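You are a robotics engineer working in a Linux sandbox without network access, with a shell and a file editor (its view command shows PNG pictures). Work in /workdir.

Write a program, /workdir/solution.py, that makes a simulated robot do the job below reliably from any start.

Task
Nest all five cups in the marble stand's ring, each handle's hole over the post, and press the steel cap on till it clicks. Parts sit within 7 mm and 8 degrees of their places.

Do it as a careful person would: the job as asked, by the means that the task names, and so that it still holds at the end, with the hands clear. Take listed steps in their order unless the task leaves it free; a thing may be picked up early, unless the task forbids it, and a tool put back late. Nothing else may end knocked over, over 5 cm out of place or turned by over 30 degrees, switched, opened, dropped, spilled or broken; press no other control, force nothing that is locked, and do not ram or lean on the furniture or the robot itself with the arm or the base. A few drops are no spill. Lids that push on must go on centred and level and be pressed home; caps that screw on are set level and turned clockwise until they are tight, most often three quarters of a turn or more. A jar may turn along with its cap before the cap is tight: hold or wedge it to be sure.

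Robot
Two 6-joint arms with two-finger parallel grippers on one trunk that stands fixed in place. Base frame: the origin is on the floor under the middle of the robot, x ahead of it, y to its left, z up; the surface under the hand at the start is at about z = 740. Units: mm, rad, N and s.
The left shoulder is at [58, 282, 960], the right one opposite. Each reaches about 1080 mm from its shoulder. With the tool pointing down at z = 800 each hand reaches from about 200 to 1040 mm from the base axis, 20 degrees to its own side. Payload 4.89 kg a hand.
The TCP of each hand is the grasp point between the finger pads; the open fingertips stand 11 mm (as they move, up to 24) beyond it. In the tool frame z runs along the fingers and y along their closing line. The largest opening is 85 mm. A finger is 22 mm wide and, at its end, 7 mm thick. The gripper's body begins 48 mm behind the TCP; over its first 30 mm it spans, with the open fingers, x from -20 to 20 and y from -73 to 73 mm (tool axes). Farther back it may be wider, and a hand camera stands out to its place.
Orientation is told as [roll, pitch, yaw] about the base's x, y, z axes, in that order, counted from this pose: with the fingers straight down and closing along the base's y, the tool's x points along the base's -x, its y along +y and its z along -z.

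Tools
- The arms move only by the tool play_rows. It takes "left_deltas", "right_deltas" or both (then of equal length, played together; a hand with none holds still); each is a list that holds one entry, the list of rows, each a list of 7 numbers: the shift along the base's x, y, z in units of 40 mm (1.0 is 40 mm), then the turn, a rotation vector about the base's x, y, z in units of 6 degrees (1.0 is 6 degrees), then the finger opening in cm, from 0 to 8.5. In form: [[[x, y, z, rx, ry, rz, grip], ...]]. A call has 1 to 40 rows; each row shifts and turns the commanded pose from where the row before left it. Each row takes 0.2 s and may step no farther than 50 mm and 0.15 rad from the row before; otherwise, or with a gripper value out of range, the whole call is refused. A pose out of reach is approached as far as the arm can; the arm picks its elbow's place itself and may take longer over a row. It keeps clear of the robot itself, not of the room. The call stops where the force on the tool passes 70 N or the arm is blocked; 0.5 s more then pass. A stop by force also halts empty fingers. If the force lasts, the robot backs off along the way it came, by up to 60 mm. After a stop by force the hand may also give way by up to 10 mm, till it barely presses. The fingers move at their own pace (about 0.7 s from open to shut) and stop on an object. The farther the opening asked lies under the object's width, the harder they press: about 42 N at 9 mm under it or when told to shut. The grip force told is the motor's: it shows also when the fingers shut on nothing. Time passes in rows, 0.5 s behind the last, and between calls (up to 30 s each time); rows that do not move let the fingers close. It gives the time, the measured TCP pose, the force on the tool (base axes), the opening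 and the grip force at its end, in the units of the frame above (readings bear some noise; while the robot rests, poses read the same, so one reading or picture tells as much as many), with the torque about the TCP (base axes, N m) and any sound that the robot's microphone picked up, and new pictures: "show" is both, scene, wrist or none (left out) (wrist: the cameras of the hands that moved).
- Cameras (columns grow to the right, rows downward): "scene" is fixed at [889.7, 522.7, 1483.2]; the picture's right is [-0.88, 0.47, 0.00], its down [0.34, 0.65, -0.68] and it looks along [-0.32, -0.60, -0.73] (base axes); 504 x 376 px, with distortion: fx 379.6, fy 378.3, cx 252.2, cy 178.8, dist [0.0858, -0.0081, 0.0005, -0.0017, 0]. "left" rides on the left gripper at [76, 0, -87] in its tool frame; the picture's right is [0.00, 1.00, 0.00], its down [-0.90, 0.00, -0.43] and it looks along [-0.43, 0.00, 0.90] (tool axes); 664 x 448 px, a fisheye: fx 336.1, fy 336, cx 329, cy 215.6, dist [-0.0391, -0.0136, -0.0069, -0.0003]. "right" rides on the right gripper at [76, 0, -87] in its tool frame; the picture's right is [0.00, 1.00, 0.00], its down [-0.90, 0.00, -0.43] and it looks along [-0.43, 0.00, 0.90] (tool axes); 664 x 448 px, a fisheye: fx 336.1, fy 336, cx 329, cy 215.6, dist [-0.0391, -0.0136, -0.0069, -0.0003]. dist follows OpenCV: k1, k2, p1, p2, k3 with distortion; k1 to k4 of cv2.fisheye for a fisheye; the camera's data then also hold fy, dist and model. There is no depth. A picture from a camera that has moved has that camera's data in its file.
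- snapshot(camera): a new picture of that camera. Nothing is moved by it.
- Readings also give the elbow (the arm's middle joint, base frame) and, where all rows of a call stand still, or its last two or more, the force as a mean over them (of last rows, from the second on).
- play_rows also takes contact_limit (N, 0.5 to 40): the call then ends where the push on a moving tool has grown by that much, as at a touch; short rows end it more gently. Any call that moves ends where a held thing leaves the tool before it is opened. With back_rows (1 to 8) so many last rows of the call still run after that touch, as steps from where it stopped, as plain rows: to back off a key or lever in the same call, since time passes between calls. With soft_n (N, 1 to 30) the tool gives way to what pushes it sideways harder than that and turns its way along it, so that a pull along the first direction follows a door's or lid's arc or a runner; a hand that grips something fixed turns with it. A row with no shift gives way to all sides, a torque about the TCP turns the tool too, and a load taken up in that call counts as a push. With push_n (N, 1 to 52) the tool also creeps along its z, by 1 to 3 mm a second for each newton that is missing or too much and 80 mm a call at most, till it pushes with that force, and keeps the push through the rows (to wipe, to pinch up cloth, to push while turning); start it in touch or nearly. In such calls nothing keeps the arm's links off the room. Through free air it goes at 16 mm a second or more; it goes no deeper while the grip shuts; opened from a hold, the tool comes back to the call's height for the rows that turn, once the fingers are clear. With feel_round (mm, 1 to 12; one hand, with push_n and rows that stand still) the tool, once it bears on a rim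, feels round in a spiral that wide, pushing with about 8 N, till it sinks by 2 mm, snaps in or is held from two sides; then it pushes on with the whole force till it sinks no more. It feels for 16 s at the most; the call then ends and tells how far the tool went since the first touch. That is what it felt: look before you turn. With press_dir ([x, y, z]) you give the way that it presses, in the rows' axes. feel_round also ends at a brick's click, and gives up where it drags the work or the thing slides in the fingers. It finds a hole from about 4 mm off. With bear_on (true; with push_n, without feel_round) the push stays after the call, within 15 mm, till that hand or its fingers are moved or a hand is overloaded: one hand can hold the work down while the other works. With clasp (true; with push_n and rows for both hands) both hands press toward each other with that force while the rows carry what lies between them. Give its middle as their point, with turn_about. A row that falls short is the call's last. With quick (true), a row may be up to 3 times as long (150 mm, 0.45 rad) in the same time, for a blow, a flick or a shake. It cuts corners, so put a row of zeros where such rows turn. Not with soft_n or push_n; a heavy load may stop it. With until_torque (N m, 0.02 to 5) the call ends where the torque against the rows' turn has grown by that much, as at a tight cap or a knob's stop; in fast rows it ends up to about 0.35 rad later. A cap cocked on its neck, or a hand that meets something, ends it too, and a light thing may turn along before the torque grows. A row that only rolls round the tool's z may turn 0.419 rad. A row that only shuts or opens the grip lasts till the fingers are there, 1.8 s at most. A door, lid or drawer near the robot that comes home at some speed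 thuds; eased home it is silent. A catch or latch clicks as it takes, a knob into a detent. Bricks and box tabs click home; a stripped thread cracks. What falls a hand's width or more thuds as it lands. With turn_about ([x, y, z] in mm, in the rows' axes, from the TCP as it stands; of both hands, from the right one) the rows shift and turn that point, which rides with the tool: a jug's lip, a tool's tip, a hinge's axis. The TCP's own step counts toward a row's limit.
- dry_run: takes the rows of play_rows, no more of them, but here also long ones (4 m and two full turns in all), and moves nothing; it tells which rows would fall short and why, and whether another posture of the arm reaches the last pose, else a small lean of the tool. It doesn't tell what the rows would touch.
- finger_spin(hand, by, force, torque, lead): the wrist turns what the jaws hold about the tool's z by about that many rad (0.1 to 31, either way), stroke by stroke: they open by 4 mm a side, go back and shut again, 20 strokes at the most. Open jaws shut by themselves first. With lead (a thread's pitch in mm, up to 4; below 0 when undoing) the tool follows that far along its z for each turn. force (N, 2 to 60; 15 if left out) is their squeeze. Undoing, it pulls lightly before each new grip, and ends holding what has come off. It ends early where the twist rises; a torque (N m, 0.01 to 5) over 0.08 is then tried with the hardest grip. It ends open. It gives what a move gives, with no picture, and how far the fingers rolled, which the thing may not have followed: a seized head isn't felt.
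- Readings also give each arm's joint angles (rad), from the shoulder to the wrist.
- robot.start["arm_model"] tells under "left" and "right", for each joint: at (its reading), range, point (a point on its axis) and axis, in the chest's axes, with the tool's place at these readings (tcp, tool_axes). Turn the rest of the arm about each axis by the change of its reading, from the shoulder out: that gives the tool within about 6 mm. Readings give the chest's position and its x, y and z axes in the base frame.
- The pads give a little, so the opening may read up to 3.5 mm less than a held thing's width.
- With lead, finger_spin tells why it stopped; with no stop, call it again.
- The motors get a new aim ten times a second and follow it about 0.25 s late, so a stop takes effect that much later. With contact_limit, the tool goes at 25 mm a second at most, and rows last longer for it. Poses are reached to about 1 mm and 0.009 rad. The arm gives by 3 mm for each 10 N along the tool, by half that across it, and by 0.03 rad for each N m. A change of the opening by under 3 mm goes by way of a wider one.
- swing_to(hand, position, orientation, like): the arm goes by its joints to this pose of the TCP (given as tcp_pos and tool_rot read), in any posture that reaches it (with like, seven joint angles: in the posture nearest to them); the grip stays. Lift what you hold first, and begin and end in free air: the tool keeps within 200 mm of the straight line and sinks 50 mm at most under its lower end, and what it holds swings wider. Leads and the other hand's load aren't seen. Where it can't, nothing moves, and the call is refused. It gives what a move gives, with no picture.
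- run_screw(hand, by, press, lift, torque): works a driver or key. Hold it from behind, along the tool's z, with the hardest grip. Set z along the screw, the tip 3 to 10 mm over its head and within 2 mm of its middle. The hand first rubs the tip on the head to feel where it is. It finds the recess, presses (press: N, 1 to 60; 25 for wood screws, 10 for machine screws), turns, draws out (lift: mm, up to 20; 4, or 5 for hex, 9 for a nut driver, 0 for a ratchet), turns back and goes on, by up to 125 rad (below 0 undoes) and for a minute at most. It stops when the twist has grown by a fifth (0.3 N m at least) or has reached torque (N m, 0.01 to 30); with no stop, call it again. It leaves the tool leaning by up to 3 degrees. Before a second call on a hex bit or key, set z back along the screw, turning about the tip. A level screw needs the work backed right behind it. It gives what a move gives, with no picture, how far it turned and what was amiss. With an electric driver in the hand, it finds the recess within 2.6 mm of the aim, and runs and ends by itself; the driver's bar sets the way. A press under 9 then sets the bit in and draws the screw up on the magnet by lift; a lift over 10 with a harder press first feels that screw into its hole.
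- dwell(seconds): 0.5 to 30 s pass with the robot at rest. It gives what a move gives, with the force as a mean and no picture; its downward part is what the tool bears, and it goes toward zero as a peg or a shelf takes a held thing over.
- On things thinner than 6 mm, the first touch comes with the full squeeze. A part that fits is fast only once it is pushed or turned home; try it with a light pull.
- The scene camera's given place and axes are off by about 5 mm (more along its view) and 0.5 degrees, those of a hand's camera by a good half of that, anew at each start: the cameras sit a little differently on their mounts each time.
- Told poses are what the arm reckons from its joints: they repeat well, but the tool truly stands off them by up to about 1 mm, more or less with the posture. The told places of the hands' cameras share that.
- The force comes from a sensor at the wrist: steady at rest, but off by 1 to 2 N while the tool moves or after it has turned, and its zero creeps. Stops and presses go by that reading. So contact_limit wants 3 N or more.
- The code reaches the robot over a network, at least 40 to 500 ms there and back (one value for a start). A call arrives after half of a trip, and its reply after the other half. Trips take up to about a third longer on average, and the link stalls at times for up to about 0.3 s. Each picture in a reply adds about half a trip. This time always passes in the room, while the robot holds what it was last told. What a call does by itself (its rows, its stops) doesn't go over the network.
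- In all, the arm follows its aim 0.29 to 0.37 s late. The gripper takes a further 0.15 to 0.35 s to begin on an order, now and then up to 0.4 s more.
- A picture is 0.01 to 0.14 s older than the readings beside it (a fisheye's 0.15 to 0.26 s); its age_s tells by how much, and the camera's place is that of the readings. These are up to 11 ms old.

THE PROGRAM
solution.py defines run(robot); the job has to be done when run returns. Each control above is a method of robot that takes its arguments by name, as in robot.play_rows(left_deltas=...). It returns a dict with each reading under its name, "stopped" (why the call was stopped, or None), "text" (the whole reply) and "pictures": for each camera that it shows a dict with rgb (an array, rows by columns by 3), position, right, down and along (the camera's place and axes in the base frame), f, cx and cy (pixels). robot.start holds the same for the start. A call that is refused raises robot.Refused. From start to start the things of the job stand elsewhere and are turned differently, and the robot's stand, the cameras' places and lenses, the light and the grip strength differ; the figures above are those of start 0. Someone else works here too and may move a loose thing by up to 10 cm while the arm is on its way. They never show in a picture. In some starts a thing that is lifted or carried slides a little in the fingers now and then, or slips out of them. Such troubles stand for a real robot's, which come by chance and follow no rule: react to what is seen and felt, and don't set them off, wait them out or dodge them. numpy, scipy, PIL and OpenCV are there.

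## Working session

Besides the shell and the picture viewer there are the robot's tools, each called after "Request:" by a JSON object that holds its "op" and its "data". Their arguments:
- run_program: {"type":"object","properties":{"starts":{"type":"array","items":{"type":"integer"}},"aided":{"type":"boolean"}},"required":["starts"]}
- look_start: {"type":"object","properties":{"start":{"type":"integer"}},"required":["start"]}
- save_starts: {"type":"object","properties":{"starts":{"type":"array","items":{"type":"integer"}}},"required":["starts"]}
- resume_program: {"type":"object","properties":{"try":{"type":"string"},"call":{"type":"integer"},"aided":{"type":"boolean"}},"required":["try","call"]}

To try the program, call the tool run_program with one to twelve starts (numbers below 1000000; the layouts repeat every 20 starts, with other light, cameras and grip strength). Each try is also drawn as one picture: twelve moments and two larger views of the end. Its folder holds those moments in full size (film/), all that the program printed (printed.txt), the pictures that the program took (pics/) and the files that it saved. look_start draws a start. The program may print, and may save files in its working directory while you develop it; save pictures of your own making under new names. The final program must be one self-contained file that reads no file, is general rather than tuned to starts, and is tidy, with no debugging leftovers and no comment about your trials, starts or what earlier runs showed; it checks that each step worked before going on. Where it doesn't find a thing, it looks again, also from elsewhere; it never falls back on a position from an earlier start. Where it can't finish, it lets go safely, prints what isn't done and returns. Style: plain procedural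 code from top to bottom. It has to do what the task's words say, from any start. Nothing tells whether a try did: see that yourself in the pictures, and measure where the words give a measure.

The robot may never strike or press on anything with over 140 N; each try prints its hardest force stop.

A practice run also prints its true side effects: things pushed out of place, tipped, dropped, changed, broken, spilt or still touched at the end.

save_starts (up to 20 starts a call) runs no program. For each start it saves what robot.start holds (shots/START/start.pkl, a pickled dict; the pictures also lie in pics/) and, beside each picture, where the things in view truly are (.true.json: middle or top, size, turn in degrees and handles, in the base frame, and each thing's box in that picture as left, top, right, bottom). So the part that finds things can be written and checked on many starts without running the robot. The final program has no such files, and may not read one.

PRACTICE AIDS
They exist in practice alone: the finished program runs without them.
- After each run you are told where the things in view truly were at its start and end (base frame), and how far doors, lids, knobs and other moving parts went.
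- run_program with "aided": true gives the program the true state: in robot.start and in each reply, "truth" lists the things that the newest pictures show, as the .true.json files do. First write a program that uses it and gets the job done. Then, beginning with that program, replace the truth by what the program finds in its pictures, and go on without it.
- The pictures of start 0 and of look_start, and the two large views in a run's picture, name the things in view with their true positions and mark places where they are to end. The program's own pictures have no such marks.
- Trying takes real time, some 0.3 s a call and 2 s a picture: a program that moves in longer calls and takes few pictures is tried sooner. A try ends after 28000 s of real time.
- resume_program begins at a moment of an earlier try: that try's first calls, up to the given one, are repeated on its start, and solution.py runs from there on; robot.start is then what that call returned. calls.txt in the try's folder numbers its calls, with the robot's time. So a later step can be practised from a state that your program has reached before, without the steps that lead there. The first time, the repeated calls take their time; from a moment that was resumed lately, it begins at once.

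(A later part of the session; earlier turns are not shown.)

View /workdir/pics/sc0.png

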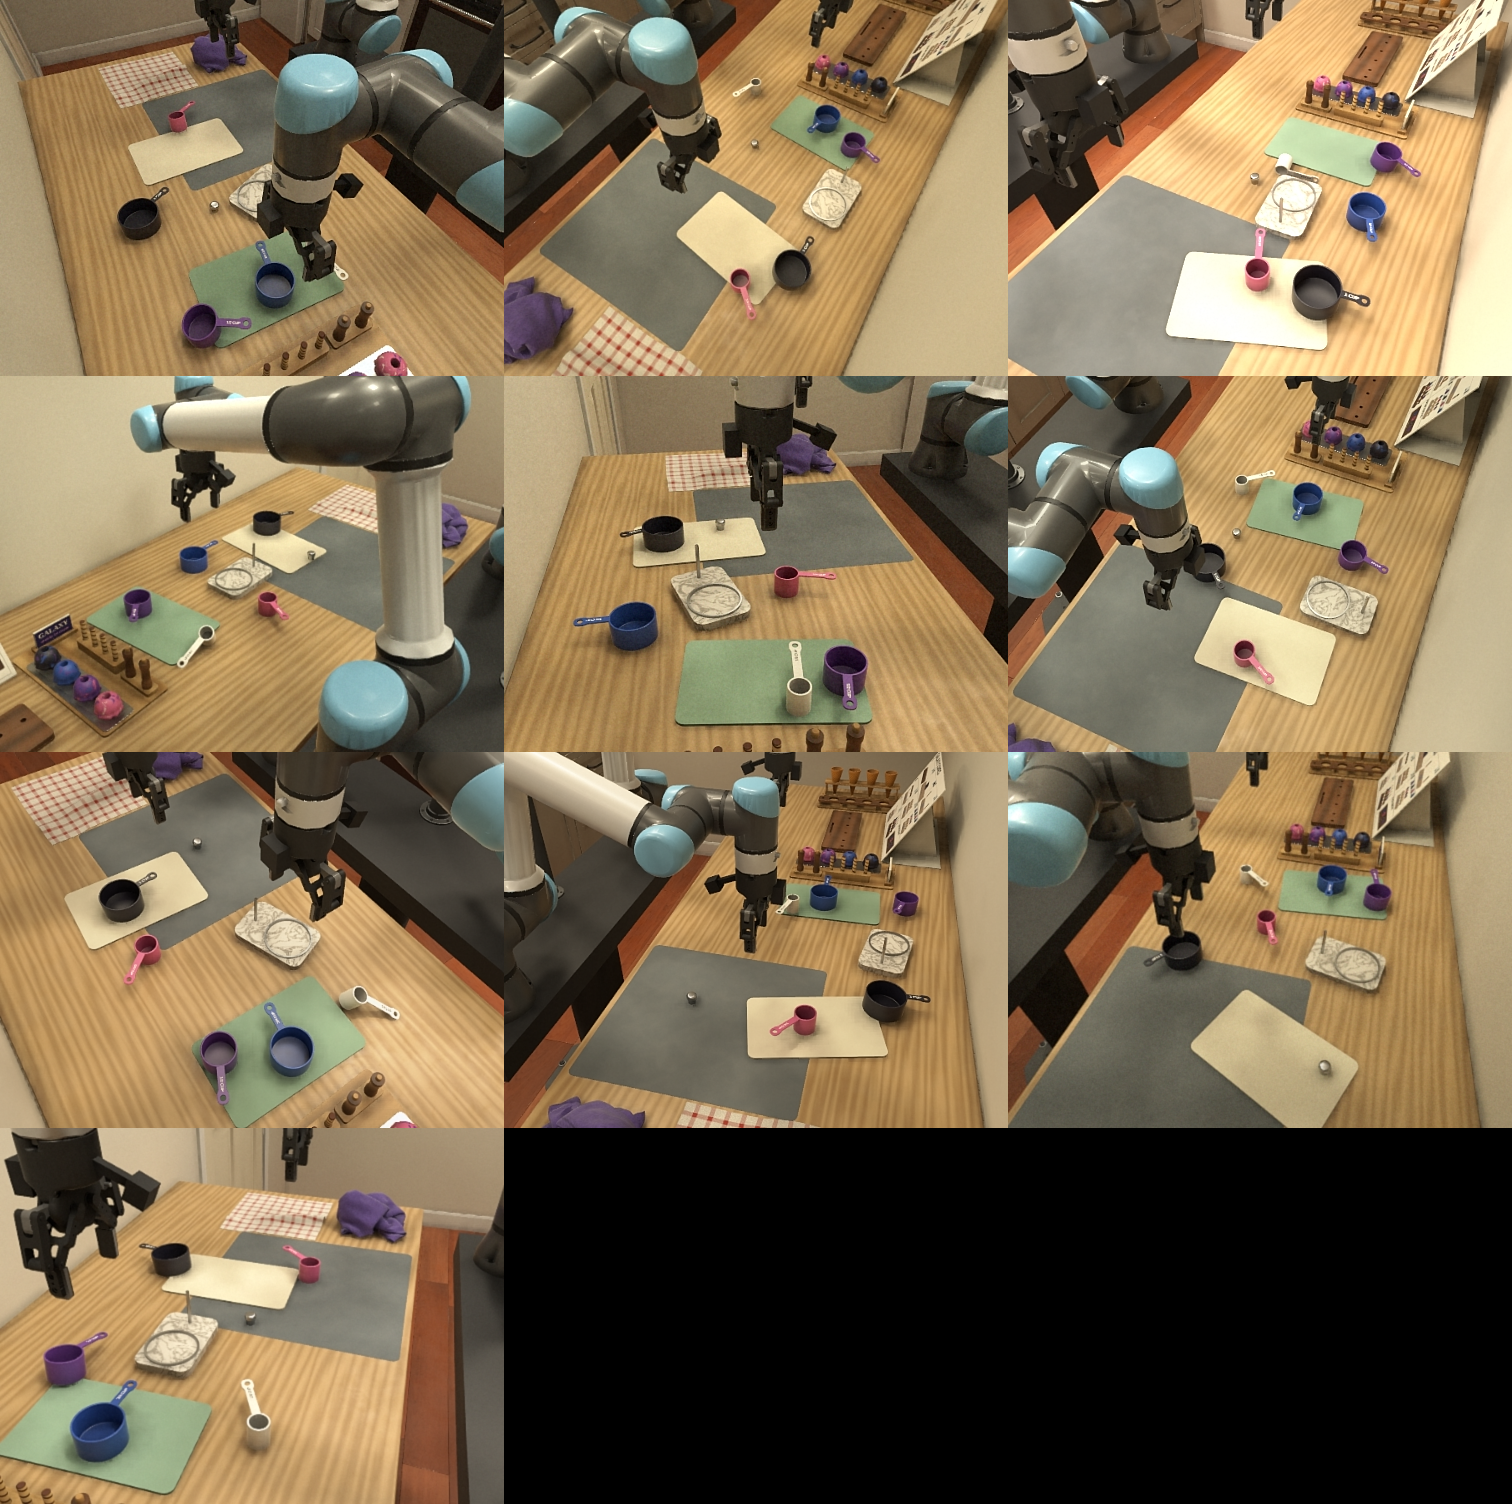

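View /workdir/pics/sc1.png

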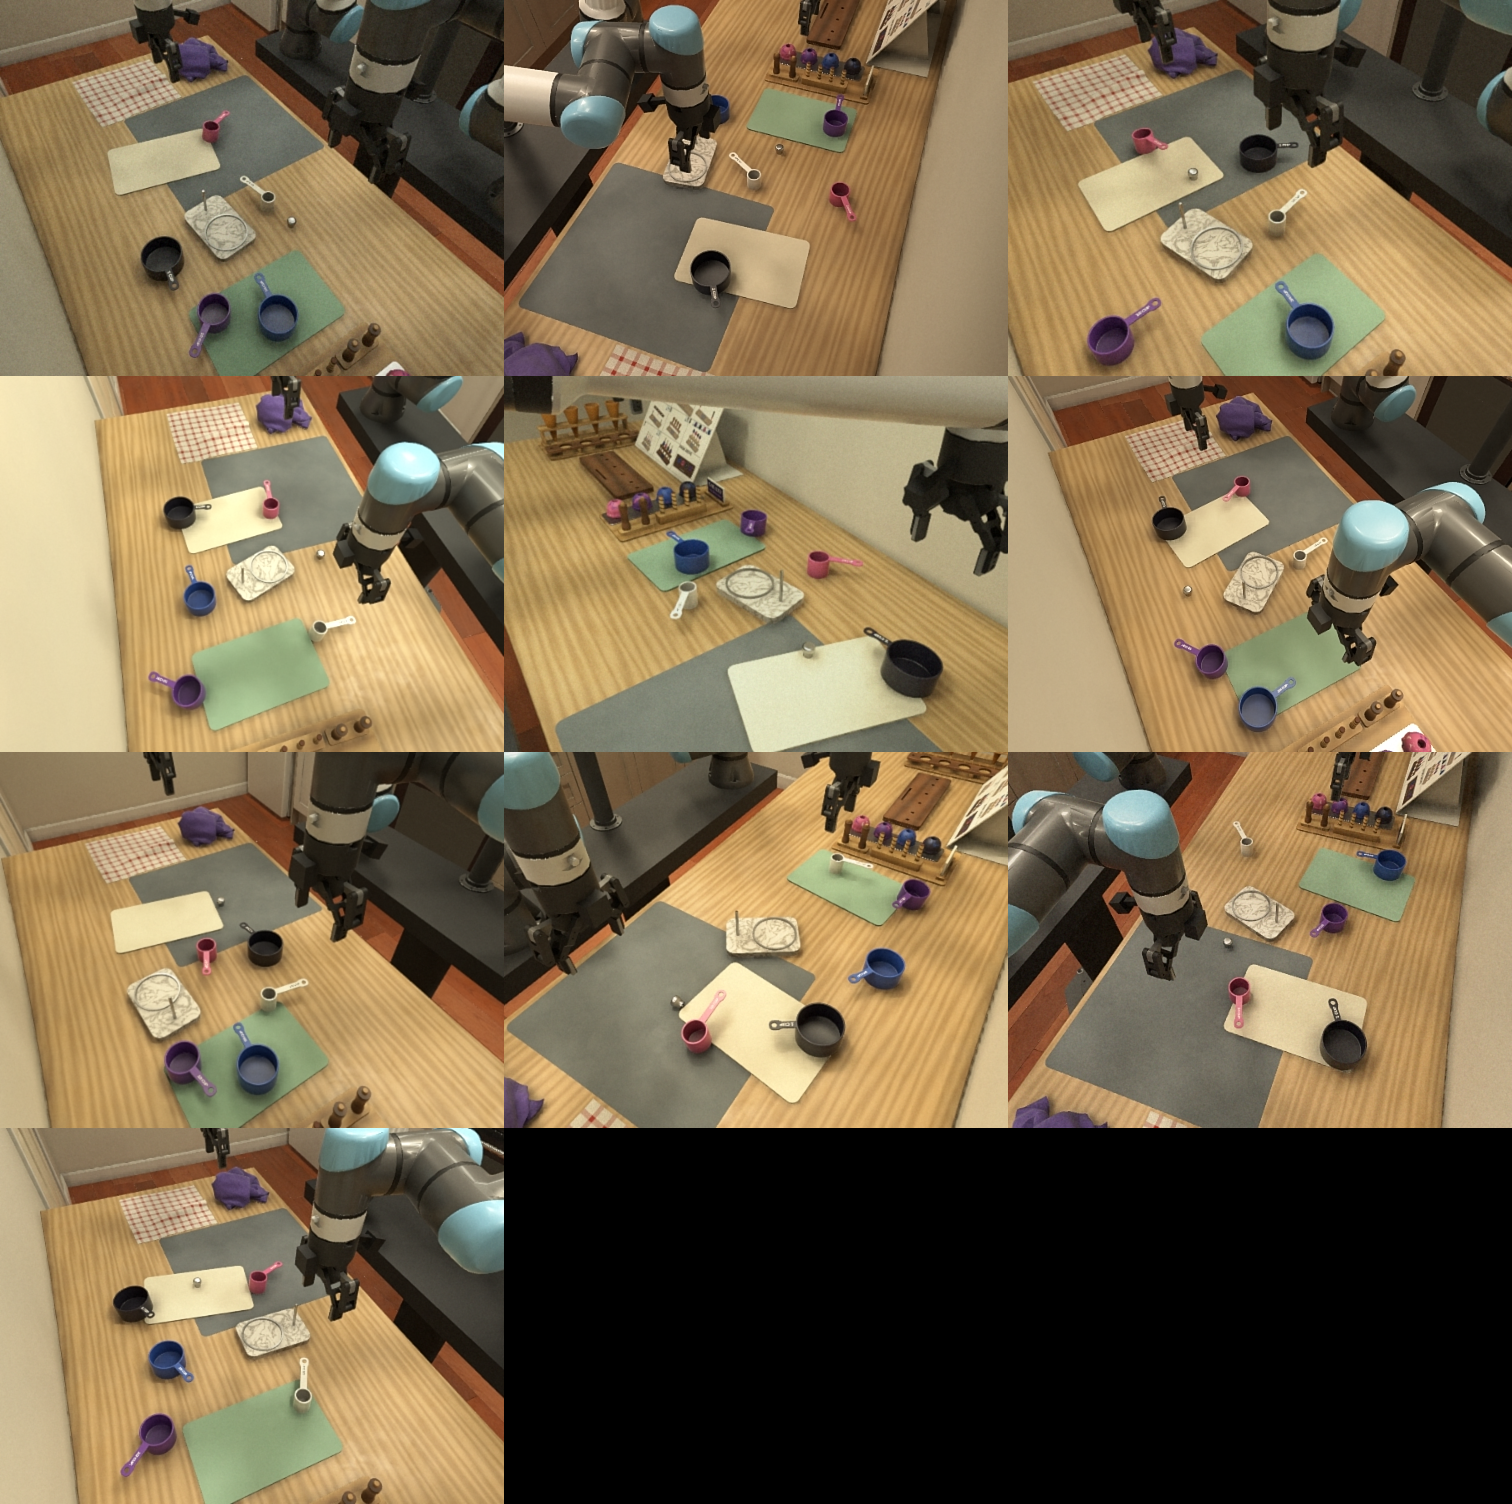

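Request:
{"op": "look_start", "data": {"start": 22}}

```text
time: 0.0
left_tcp_pos: [552.0, 235.9, 1041.5]
left_tool_rot: [0.0, -0.002, 0.0]
left_ft_force: [0.0, 0.0, 0.0]
left_ft_torque: [0.0, 0.0, 0.0]
left_gripper_width: 85.2
left_gripper_force: 0.1
left_joint angles: [0.099, 0.068, 0.0, 1.763, 1.831, 1.571, 0.101]
left_elbow: [88.1, 410.0, 1384.0]
right_tcp_pos: [521.4, -206.2, 1077.9]
right_tool_rot: [0.0, 0.0, 0.0]
right_ft_force: [0.0, 0.0, 0.0]
right_ft_torque: [0.0, 0.0, 0.0]
right_gripper_width: 85.2
right_gripper_force: 0.1
right_joint angles: [0.168, 0.009, 0.0, 1.728, 1.738, 1.571, 0.168]
right_elbow: [63.0, -412.2, 1384.7]
chest position: [0.1, 0.1, 960.1]
chest axes: [[1.0, 0.0, 0.0], [0.0, 1.0, 0.0], [0.0, 0.0, 1.0]]
pictures: runs/002_start22/pics/000_scene.png, runs/002_start22/pics/000_right.png, runs/002_start22/pics/000_left.png
```

View /workdir/runs/002_start22/pics/000_scene.png

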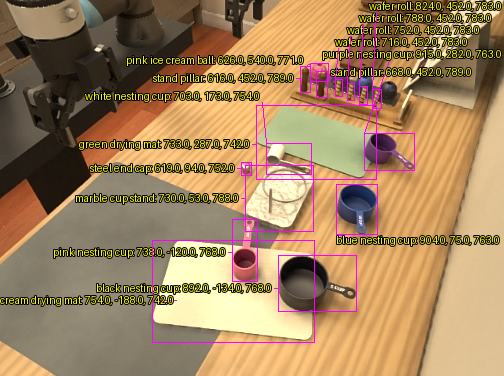

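View /workdir/runs/002_start22/pics/000_left.png

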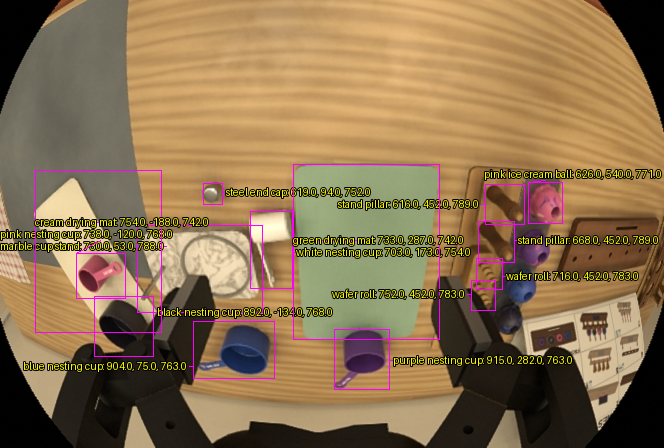

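Request:
{"op": "save_starts", "data": {"starts": [20,21,22,23,24,25,26,27,28,29,30,31,32,33,34,35,36,37,38,39]}}

```text
shots/20: start.pkl, pics/000_scene.true.json, pics/000_right.true.json, pics/000_left.true.json
shots/21: start.pkl, pics/000_scene.true.json, pics/000_right.true.json, pics/000_left.true.json
shots/22: start.pkl, pics/000_scene.true.json, pics/000_right.true.json, pics/000_left.true.json
shots/23: start.pkl, pics/000_scene.true.json, pics/000_right.true.json, pics/000_left.true.json
shots/24: start.pkl, pics/000_scene.true.json, pics/000_right.true.json, pics/000_left.true.json
shots/25: start.pkl, pics/000_scene.true.json, pics/000_right.true.json, pics/000_left.true.json
shots/26: start.pkl, pics/000_scene.true.json, pics/000_right.true.json, pics/000_left.true.json
shots/27: start.pkl, pics/000_scene.true.json, pics/000_right.true.json, pics/000_left.true.json
shots/28: start.pkl, pics/000_scene.true.json, pics/000_right.true.json, pics/000_left.true.json
shots/29: start.pkl, pics/000_scene.true.json, pics/000_right.true.json, pics/000_left.true.json
shots/30: start.pkl, pics/000_scene.true.json, pics/000_right.true.json, pics/000_left.true.json
shots/31: start.pkl, pics/000_scene.true.json, pics/000_right.true.json, pics/000_left.true.json
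shots/32: start.pkl, pics/000_scene.true.json, pics/000_right.true.json, pics/000_left.true.json
shots/33: start.pkl, pics/000_scene.true.json, pics/000_right.true.json, pics/000_left.true.json
shots/34: start.pkl, pics/000_scene.true.json, pics/000_right.true.json, pics/000_left.true.json
shots/35: start.pkl, pics/000_scene.true.json, pics/000_right.true.json, pics/000_left.true.json
shots/36: start.pkl, pics/000_scene.true.json, pics/000_right.true.json, pics/000_left.true.json
shots/37: start.pkl, pics/000_scene.true.json, pics/000_right.true.json, pics/000_left.true.json
shots/38: start.pkl, pics/000_scene.true.json, pics/000_right.true.json, pics/000_left.true.json
shots/39: start.pkl, pics/000_scene.true.json, pics/000_right.true.json, pics/000_left.true.json
```

```bash
mkdir -p /workdir/dev; cd /workdir; cat > dev/base.py <<'E'
import numpy as np, cv2, pickle, time
from scipy.spatial.transform import Rotation as Rot
R0=np.diag([-1.,1.,-1.])
def rpy2R(r): return Rot.from_euler('xyz',r).as_matrix()@R0
def R2rpy(R): return Rot.from_matrix(R@R0).as_euler('xyz')
def Rz(a): return Rot.from_rotvec([0,0,a]).as_matrix()
def Ry(a): return Rot.from_rotvec([0,a,0]).as_matrix()
def Rx(a): return Rot.from_rotvec([a,0,0]).as_matrix()
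S={}
def init(robot):
    S['r']=robot.start; S['grip']={'left':8.5,'right':8.5}; S['log']=[]
def pose(h):
    r=S['r']; return np.array(r[h+'_tcp_pos']), rpy2R(r[h+'_tool_rot'])
def rows(p0,Ra,p1,Rb,g,step=45,turn=0.14,rv=None):
    if rv is None: rv=Rot.from_matrix(Rb@Ra.T).as_rotvec()
    n=max(1,int(np.ceil(max(np.linalg.norm(p1-p0)/step,np.linalg.norm(rv)/turn))))
    return [list((p1-p0)/n/40)+list(rv/n/np.radians(6))+[g]]*n
def move(robot,h,p,R=None,g=None,step=45,rest=0,**kw):
    p0,Ra=pose(h)
    if R is None: R=Ra
    if g is not None: S['grip'][h]=g
    g=S['grip'][h]
    rr=rows(p0,Ra,np.array(p,float),R,g,step)+[[0]*6+[g]]*rest
    rr=[[float(x) for x in r] for r in rr]
    while rr:
        k=dict(kw)
        if len(rr)>40: k.pop('show',None)
        S['r']=robot.play_rows(**{h+'_deltas':[rr[:40]]},**k); rr=rr[40:]
        if S['r']['stopped']: print('stopped',S['r']['stopped']); break
    return S['r']
def keep(name,h):
    r=S['r']; S['log'].append(dict(name=name,hand=h,pic=r['pictures'][h],pose=pose(h),truth=r.get('truth'),width=r[h+'_gripper_width']))
def dump(fn='log.pkl'):
    pickle.dump(S['log'],open(fn,'wb'))
E
cat dev/base.py > solution.py; cat >> solution.py <<'E'
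def run(robot):
    init(robot)
    T={t['name'].split()[0]:t for t in robot.start['truth']}
    print(robot.start['truth'][:3])
    move(robot,'right',[450,-450,1050])
    def view(h,name,c,yaw,pitch,d):
        R=Rz(yaw)@Ry(pitch)@R0
        al=R@np.array([-.43,0,.903]); cam=np.array(c)-al*d
        p=cam-R@np.array([76,0,-87.])
        move(robot,h,p,R,rest=2,show='wrist'); keep(name,h)
        print(name,p.round(),np.array(S['r'][h+'_tcp_pos']),S['r'][h+'_joint angles'])
    for nm in ['marble','blue','pink','purple','white']:
        c=np.array(T[nm]['centre'])
        for yaw,pitch,d in [(0,0.3,200),(0.8,0,210),(-0.8,0,210),(1.5,-0.3,230),(-1.5,-0.3,230)]:
            view('left',nm,c,yaw,pitch,d)
    move(robot,'left',[450,450,1050],R0)
    for nm in ['black','steel']:
        c=np.array(T[nm]['centre'])
        for yaw,pitch,d in [(0,0.3,200),(0.8,0,200),(-0.8,0,200),(1.5,-0.3,200),(-1.5,-0.3,200)]:
            view('right',nm,c,yaw,pitch,d-(30 if nm=='steel' else 0))
    dump()
E
```

```text
(no output)
```

Request:
{"op": "run_program", "data": {"starts": [4], "aided": true}}

```text
start 4: the program ran to its end; ended at 144 s after 37 calls; force stops 0; side effects: none; picture: runs/004_start4/film.png
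truly, at the start (base frame, mm): marble cup stand middle [717.0, -2.0, 788.0], turned -74.0 degrees; black nesting cup middle [824.0, -222.0, 768.0], turned 19.0 degrees; blue nesting cup middle [883.0, 81.0, 763.0], turned 1.0 degrees; purple nesting cup middle [534.0, 280.0, 768.0], turned 76.0 degrees; pink nesting cup middle [529.0, 3.0, 763.0], turned 164.0 degrees; white nesting cup middle [604.0, 252.0, 768.0], turned -99.0 degrees; steel end cap middle [667.0, -276.0, 757.0], turned 163.0 degrees; green drying mat middle [637.0, 223.0, 742.0], turned -98.0 degrees; stand pillar middle [618.0, 402.0, 789.0], turned -90.0 degrees; wafer roll middle [666.0, 402.0, 783.0], turned -90.0 degrees; stand pillar middle [566.0, 402.0, 789.0], turned -90.0 degrees; wafer roll middle [702.0, 402.0, 783.0], turned -90.0 degrees; wafer roll middle [738.0, 402.0, 783.0], turned -90.0 degrees; wafer roll middle [774.0, 402.0, 783.0], turned -90.0 degrees; cream drying mat middle [725.0, -231.0, 742.0], turned -89.0 degrees; topping board middle [701.0, 450.0, 755.0], turned -90.0 degrees
truly, at the end (base frame, mm): marble cup stand middle [717.0, -2.0, 788.0], turned -74.0 degrees; black nesting cup middle [824.0, -222.0, 768.0], turned 19.0 degrees; blue nesting cup middle [883.0, 81.0, 763.0], turned 1.0 degrees; purple nesting cup middle [534.0, 280.0, 768.0], turned 76.0 degrees; pink nesting cup middle [529.0, 3.0, 763.0], turned 164.0 degrees; white nesting cup middle [604.0, 252.0, 768.0], turned -99.0 degrees; steel end cap middle [667.0, -276.0, 757.0], turned 163.0 degrees; cream drying mat middle [725.0, -231.0, 742.0], turned -89.0 degrees; stand pillar middle [566.0, 402.0, 789.0], turned -90.0 degrees; pink ice cream ball middle [576.0, 490.0, 771.0],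 turned -20.0 degrees; stand pillar middle [618.0, 402.0, 789.0], turned -90.0 degrees; purple ice cream ball middle [646.0, 490.0, 771.0], turned 120.0 degrees; wafer roll middle [666.0, 402.0, 783.0], turned -90.0 degrees; wafer roll middle [702.0, 402.0, 783.0], turned -90.0 degrees; blue ice cream ball middle [716.0, 490.0, 771.0], turned -90.0 degrees; topping board middle [701.0, 450.0, 755.0], turned -90.0 degrees
 872.] [876.3  35.7 871.2] [0.361, 1.353, 0.0, 0.079, 1.415, 1.838, 1.461]
blue [879. 138. 872.] [878.6 138.9 870.9] [0.093, 0.97, 0.0, 0.869, 1.895, 1.278, -1.398]
pink [547.   3. 855.] [547.1   2.8 855.1] [0.447, 0.616, 0.0, 1.471, 1.819, 1.438, 0.428]
pink [519.  -7. 866.] [519.2  -6.8 866.1] [0.534, 0.475, 0.0, 1.723, 2.199, 1.571, 1.333]
pink [519.  13. 866.] [519.5  13.1 865.6] [0.506, 0.449, 0.0, 1.766, 2.218, 1.573, -0.288]
pink [525. -54. 872.] [524.4 -54.  870.7] [0.679, 0.639, 0.0, 1.412, 1.878, 1.808, 2.196]
pink [525.  60. 872.] [524.7  60.2 871. ] [0.311, 0.342, 0.0, 1.986, 2.436, 1.292, -1.178]
purple [552. 280. 860.] [552.  279.8 859.6] [0.01, 0.375, 0.0, 1.84, 1.913, 1.567, 0.009]
purple [524. 270. 871.] [523.5 269.9 871. ] [0.037, 0.188, 0.0, 2.124, 2.313, 1.574, 0.836]
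purple [524. 290. 871.] [524.1 290.5 870.8] [-0.009, 0.176, 0.0, 2.138, 2.311, 1.571, -0.805]
purple [530. 223. 877.] [529.2 222.3 876. ] [0.274, 0.29, 0.0, 1.986, 2.211, 1.866, 1.777]
purple [530. 337. 877.] [528.8 337.  875.8] [-0.265, 0.136, 0.0, 2.185, 2.264, 1.281, -1.777]
white [622. 252. 860.] [622.4 251.5 860.7] [0.054, 0.525, 0.0, 1.599, 1.824, 1.555, 0.058]
white [594. 242. 871.] [594.2 241.3 870.3] [0.082, 0.344, 0.0, 1.911, 2.255, 1.571, 0.88]
white [594. 262. 871.] [593.4 261.9 870.8] [0.047, 0.33, 0.0, 1.93, 2.262, 1.574, -0.75]
white [600. 195. 877.] [600.6 193.8 875.1] [0.288, 0.442, 0.0, 1.759, 2.135, 1.868, 1.796]
white [600. 309. 877.] [601.  310.8 877.4] [-0.182, 0.291, 0.0, 1.986, 2.246, 1.274, -1.689]
black [ 842. -222.  860.] [ 841.7 -222.3  860.5] [0.073, 1.101, 0.0, 0.548, 1.351, 1.55, 0.073]
black [ 817. -229.  862.] [ 817.3 -229.2  862.6] [0.073, 0.806, 0.0, 1.155, 1.962, 1.567, -0.728]
black [ 817. -215.  862.] [ 817.1 -215.   861.5] [0.093, 0.819, 0.0, 1.136, 1.951, 1.571, 0.892]
black [ 821. -259.  854.] [ 822.3 -258.8  854.1] [-0.059, 0.784, 0.0, 1.251, 2.04, 1.267, -1.557]
black [ 821. -185.  854.] [ 822.  -184.4  854.3] [0.22, 0.909, 0.0, 1.005, 1.873, 1.866, 1.721]
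steel [ 689. -276.  820.] [ 690.8 -275.2  819.4] [0.017, 0.702, 0.0, 1.417, 1.819, 1.571, 0.017]
steel [ 669. -274.  824.] [ 668.6 -274.3  823.5] [0.017, 0.538, 0.0, 1.754, 2.288, 1.569, -0.782]
steel [ 669. -278.  824.] [ 668.6 -277.8  823.5] [0.012, 0.538, 0.0, 1.754, 2.285, 1.569, 0.81]
steel [ 666. -293.  821.] [ 665.4 -293.4  822. ] [-0.133, 0.513, 0.0, 1.836, 2.33, 1.269, -1.635]
steel [ 666. -259.  821.] [ 665.1 -257.7  821.6] [0.162, 0.588, 0.0, 1.7, 2.257, 1.871, 1.67]
```

```bash
cd /workdir; ls runs/004_start4 runs/004_start4/*/ | head -80; head -c 1500 runs/004_start4/printed.txt; cat > dev/mont.py <<'E'
import pickle,sys,cv2,numpy as np
L=pickle.load(open(sys.argv[1],'rb'))
idx=[int(a) for a in sys.argv[3:]]
ims=[L[i]['pic']['rgb'][:,:,::-1] for i in idx]
while len(ims)%2: ims.append(np.zeros_like(ims[0]))
cv2.imwrite(sys.argv[2],np.vstack([np.hstack(ims[i:i+2]) for i in range(0,len(ims),2)]))
E
f=$(find runs/004_start4 -name log.pkl); echo $f; python3 dev/mont.py $f pics/a.png 0 1 2 3 4 5;  python3 dev/mont.py $f pics/b.png 10 13 20 23 25 28; python3 dev/mont.py $f pics/c.png 15 18 30 31 33 34
```

```text
runs/004_start4:
calls.txt
film
film.png
log.pkl
pics
printed.txt
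solution.py

runs/004_start4/film/:
00_0s.png
01_15s.png
02_27s.png
03_39s.png
04_54s.png
05_66s.png
06_74s.png
07_86s.png
08_100s.png
09_113s.png
10_133s.png
11_144s.png

runs/004_start4/pics/:
000_left.json
000_left.png
000_right.json
000_right.png
000_scene.json
000_scene.png
002_left.json
002_left.png
003_left.json
003_left.png
005_left.json
005_left.png
006_left.json
006_left.png
008_left.json
008_left.png
010_left.json
010_left.png
011_left.json
011_left.png
013_left.json
013_left.png
014_left.json
014_left.png
016_left.json
016_left.png
018_left.json
018_left.png
019_left.json
019_left.png
021_left.json
021_left.png
022_left.json
022_left.png
024_left.json
024_left.png
026_left.json
026_left.png
027_left.json
027_left.png
029_left.json
029_left.png
030_left.json
030_left.png
032_left.json
032_left.png
034_left.json
034_left.png
035_left.json
035_left.png
037_left.json
037_left.png
038_left.json
038_left.png
040_left.json
040_left.png
[{'name': 'marble cup stand', 'centre': [717.0, -2.0, 788.0], 'size': [170.0, 112.0, 95.0], 'yaw': -74.0, 'tilt': 0, 'foot_top_z': [740.0, 835.0]}, {'name': 'black nesting cup', 'centre': [824.0, -222.0, 768.0], 'size': [142.0, 91.0, 46.0], 'yaw': 19.0, 'tilt': 0, 'foot_top_z': [745.0, 791.0]}, {'name': 'blue nesting cup', 'centre': [883.0, 81.0, 763.0], 'size': [136.0, 80.0, 46.0], 'yaw': 1.0, 'tilt': 0, 'foot_top_z': [740.0, 786.0]}]
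marble [735.  -2. 880.] [734.8  -2.5 880.9] [0.358, 1.018, 0.0, 0.667, 1.4, 1.47, 0.342]
marble [707. -12. 891.] [706.8 -11.9 890.4] [0.415, 0.771, 0.0, 1.145, 1.92, 1.569, 1.215]
marble [707.   8. 891.] [707.3   8.9 890.2] [0.389, 0.747, 0.0, 1.19, 1.937, 1.569, -0.401]
marble [713. -59. 897.] [711.6 -58.5 897. ] [0.546, 0.974, 0.0, 0.742, 1.574, 1.834, 2.059]
marble [713.  55. 897.] [714.3  54.9 897.1] [0.236, 0.639, 0.0, 1.417, 2.15, 1.285, -1.253]
blue [901.  81. 855.] [858.3  75.5 863.4] [0.236, 1.349, 0.0, 0.052, 1.223, 1.506, -0.117]
blue [873.  71. 866.] [872.3  71.1 866.7] [0.253, 1.127, 0.0, 0.531, 1.655, 1.569, 1.051]
blue [873.  91. 866.] [873.6  91.7 865.5] [0.23, 1.098, 0.0, 0.59, 1.686, 1.571, -0.565]
blue [879.  24. 872.] [876.3  35.7 871.2] [0.361, 1.353, 0.0, 0.079, 1.415, 1.838, 1.461]
blue [879. 138. 872.] [878.6 138.9 870.9] [0.093, 0.97, 0.0, 0.869, 1.895, 1.278, -1.398]
pink [547.   3. 855.] [547.1   2.8 855.1] [0.447, 0.616, 0.0, 1.471, 1.819, 1.438, 0.428]
pink [519.  -7. 866.] [519.2  -6.8 866.1] [0.534, 0.475, 0.0, 1.runs/004_start4/log.pkl
```

View /workdir/pics/a.png

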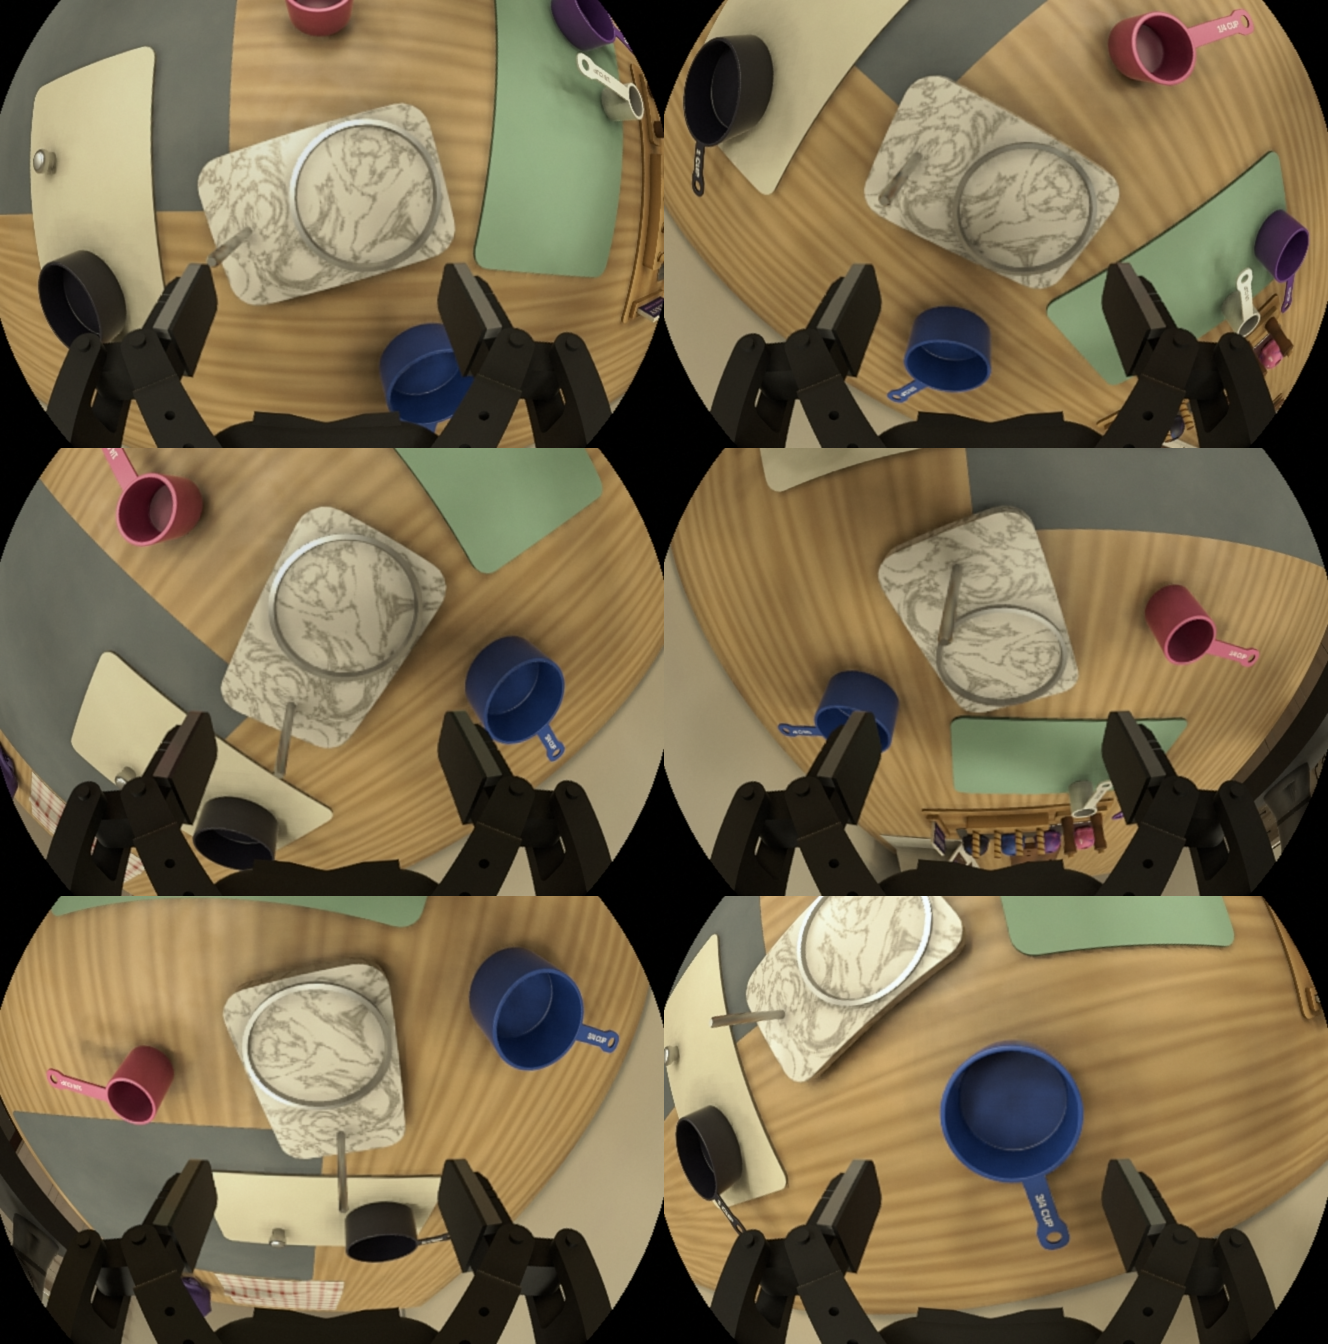

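View /workdir/pics/b.png

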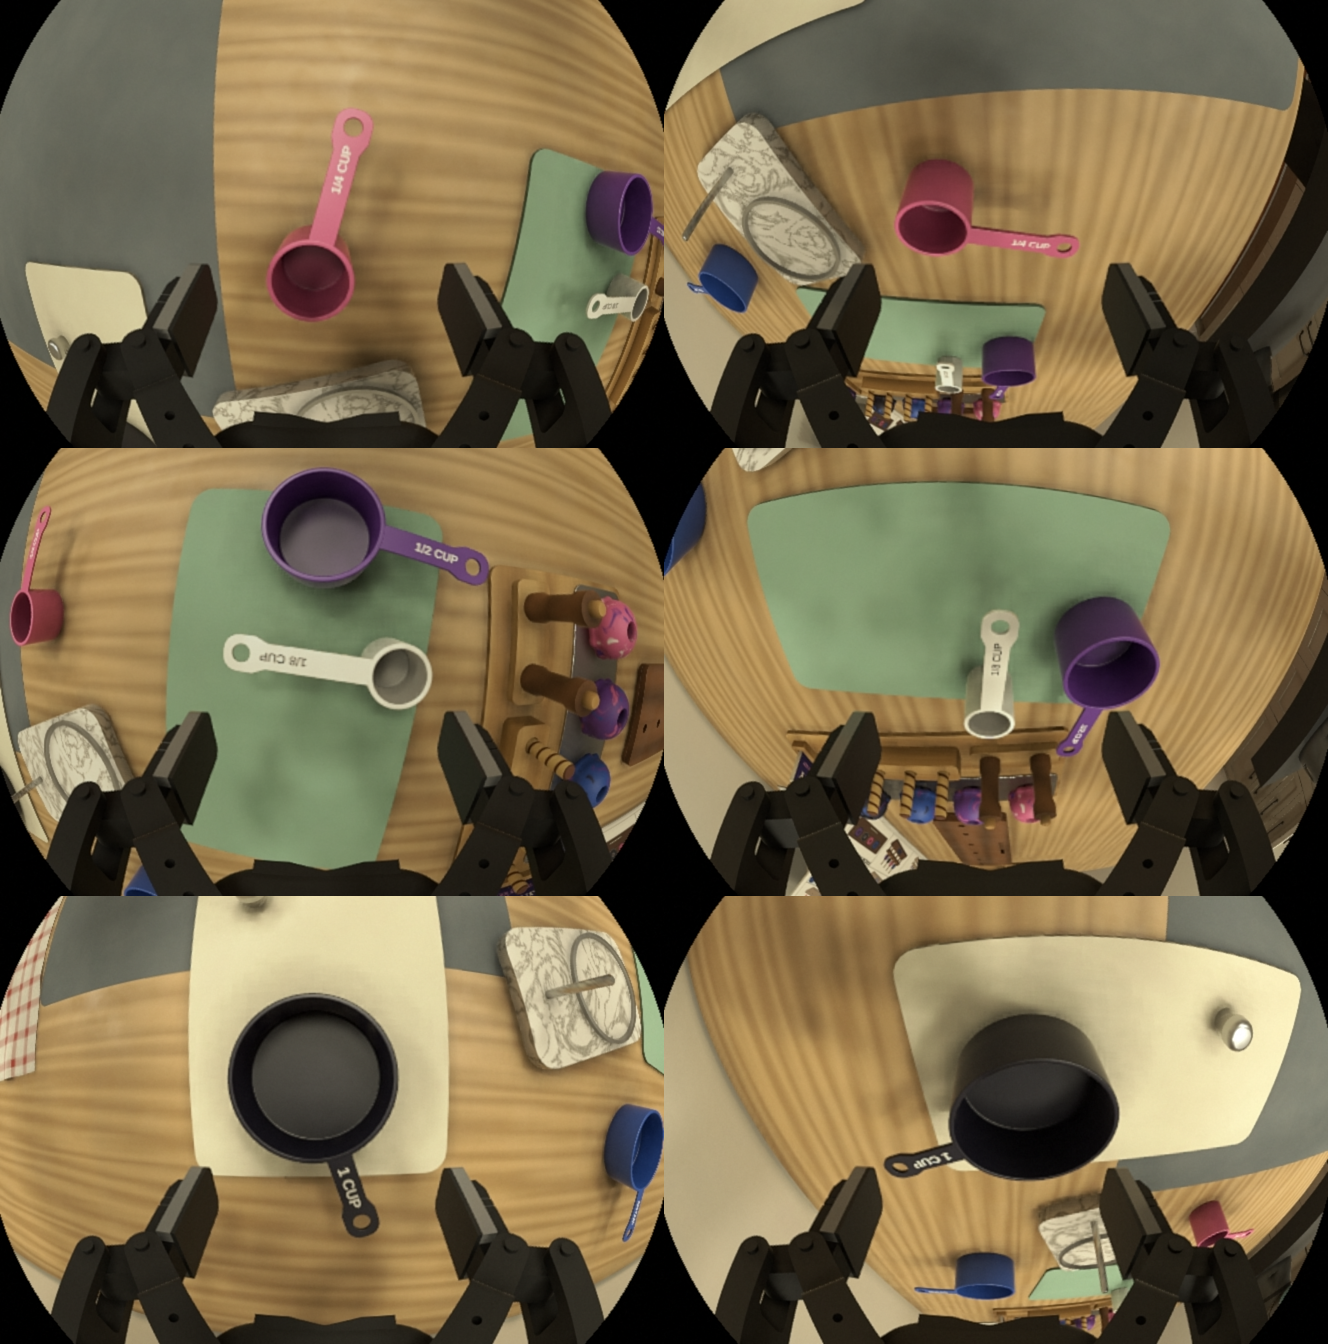

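View /workdir/pics/c.png

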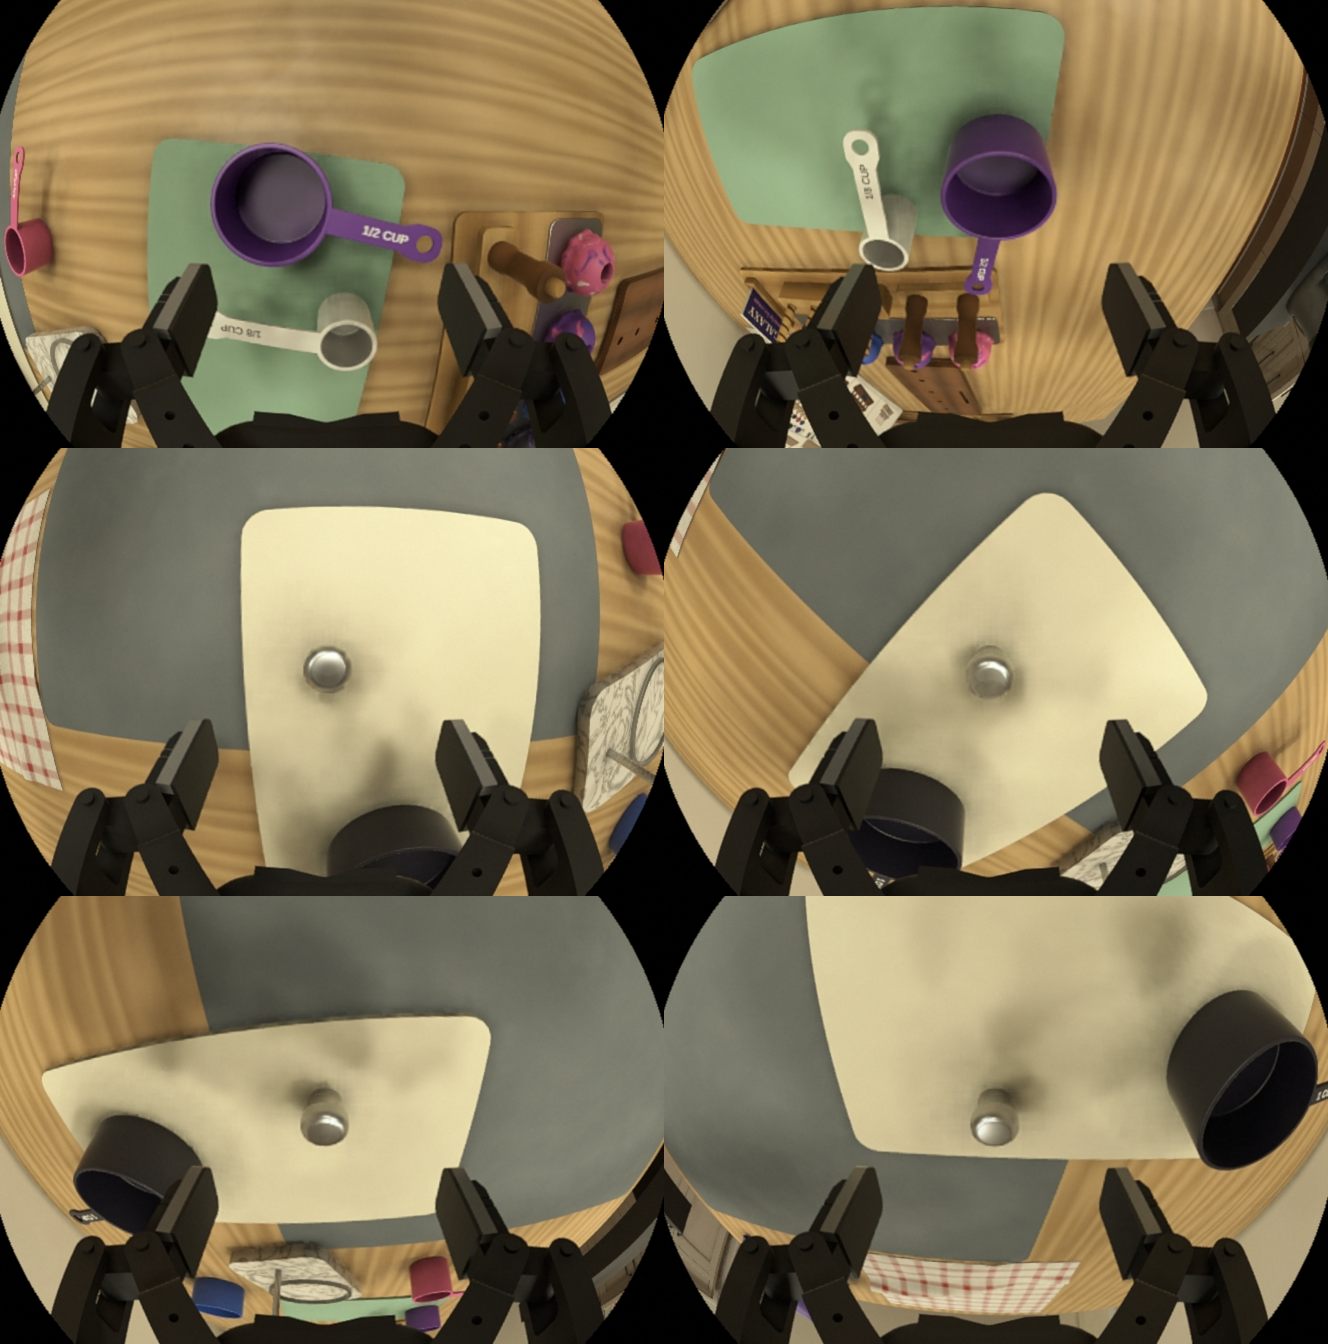

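```bash
cd /workdir; cat > dev/cam.py <<'E'
import numpy as np, cv2
def project(pic,P):
    P=np.asarray(P,float)
    A=np.array([pic['right'],pic['down'],pic['along']])
    q=(P-pic['position'])@A.T
    k=pic['dist']
    if pic['model']=='fisheye':
        r=np.hypot(q[...,0],q[...,1])+1e-9
        t=np.arctan2(r,q[...,2]); t2=t*t
        d=t*(1+t2*(k[0]+t2*(k[1]+t2*(k[2]+t2*k[3]))))/r
        x,y=q[...,0]*d,q[...,1]*d
    else:
        z=np.maximum(q[...,2],1e-3)
        a,b=q[...,0]/z,q[...,1]/z; r2=a*a+b*b
        s=1+r2*(k[0]+r2*(k[1]+r2*k[4]))
        x=a*s+2*k[2]*a*b+k[3]*(r2+2*a*a); y=b*s+k[2]*(r2+2*b*b)+2*k[3]*a*b
    return np.stack([x*pic['f']+pic['cx'],y*pic['fy']+pic['cy']],-1)
def ortho(pic,o,ex,ey,w,h,res):
    u=(np.arange(int(w/res))+.5)*res-w/2; v=(np.arange(int(h/res))+.5)*res-h/2
    P=np.array(o)+u[None,:,None]*np.array(ex)+v[:,None,None]*np.array(ey)
    uv=project(pic,P).astype(np.float32)
    return cv2.remap(pic['rgb'],uv[...,0],uv[...,1],cv2.INTER_CUBIC)
def grid(im,w,h,res,step=10):
    im=im.copy()
    for x in np.arange(-(w//2//step)*step,w/2,step):
        for y in np.arange(-(h//2//step)*step,h/2,step):
            cv2.circle(im,(int((x+w/2)/res),int((y+h/2)/res)),2 if x==0 or y==0 else 1,(255,0,0),-1)
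    return im
E
cat > dev/t1.py <<'E'
import pickle,sys;sys.path.insert(0,'dev')
from cam import *
L=pickle.load(open('runs/004_start4/log.pkl','rb'))
out=[]
for i in [10,20,25,15]:
    l=L[i]; t=[t for t in l['truth'] if t['name'].startswith(l['name'])][0]
    a=np.radians(t['yaw']); ex=np.array([np.cos(a),np.sin(a),0]); ey=np.array([np.sin(a),-np.cos(a),0])
    o=np.array(t['centre']); o[2]=t['foot_top_z'][1]
    out.append(grid(ortho(l['pic'],o,ex,ey,160,100,.22),160,100,.22))
cv2.imwrite('pics/a.png',np.vstack([np.hstack(out[:2]),np.hstack(out[2:])])[:,:,::-1])
out=[]
for i in [30,31,32,33,34]:
    l=L[i]; t=[t for t in l['truth'] if t['name'].startswith(l['name'])][0]
    o=np.array(t['centre']); d=o-l['pic']['position']; d/=np.linalg.norm(d)
    ex=np.cross(d,[0,0,1.]); ex/=np.linalg.norm(ex); ey=np.cross(d,ex)
    print(np.degrees(np.arccos(-d[2])))
    out.append(grid(ortho(l['pic'],o,ex,ey,50,50,.125),50,50,.125))
for i in [2,3,4]:
    l=L[i]; t=[t for t in l['truth'] if t['name'].startswith(l['name'])][0]
    a=np.radians(t['yaw']); ex=np.array([np.cos(a),np.sin(a),0])
    o=np.array(t['centre'])+ex*60; o[2]=820; d=o-l['pic']['position']; d[2]=0; d/=np.linalg.norm(d)
    ex=np.cross(d,[0,0,1.]); ex/=np.linalg.norm(ex); ey=np.array([0,0,-1.])
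    out.append(grid(ortho(l['pic'],o,ex,ey,50,50,.125),50,50,.125))
cv2.imwrite('pics/b.png',np.vstack([np.hstack(out[:4]),np.hstack(out[4:])])[:,:,::-1])
E
python3 dev/t1.py
```

```text
8.150690894522652
25.795026949170325
25.745124948504717
42.915949633105456
43.4879838293587
```

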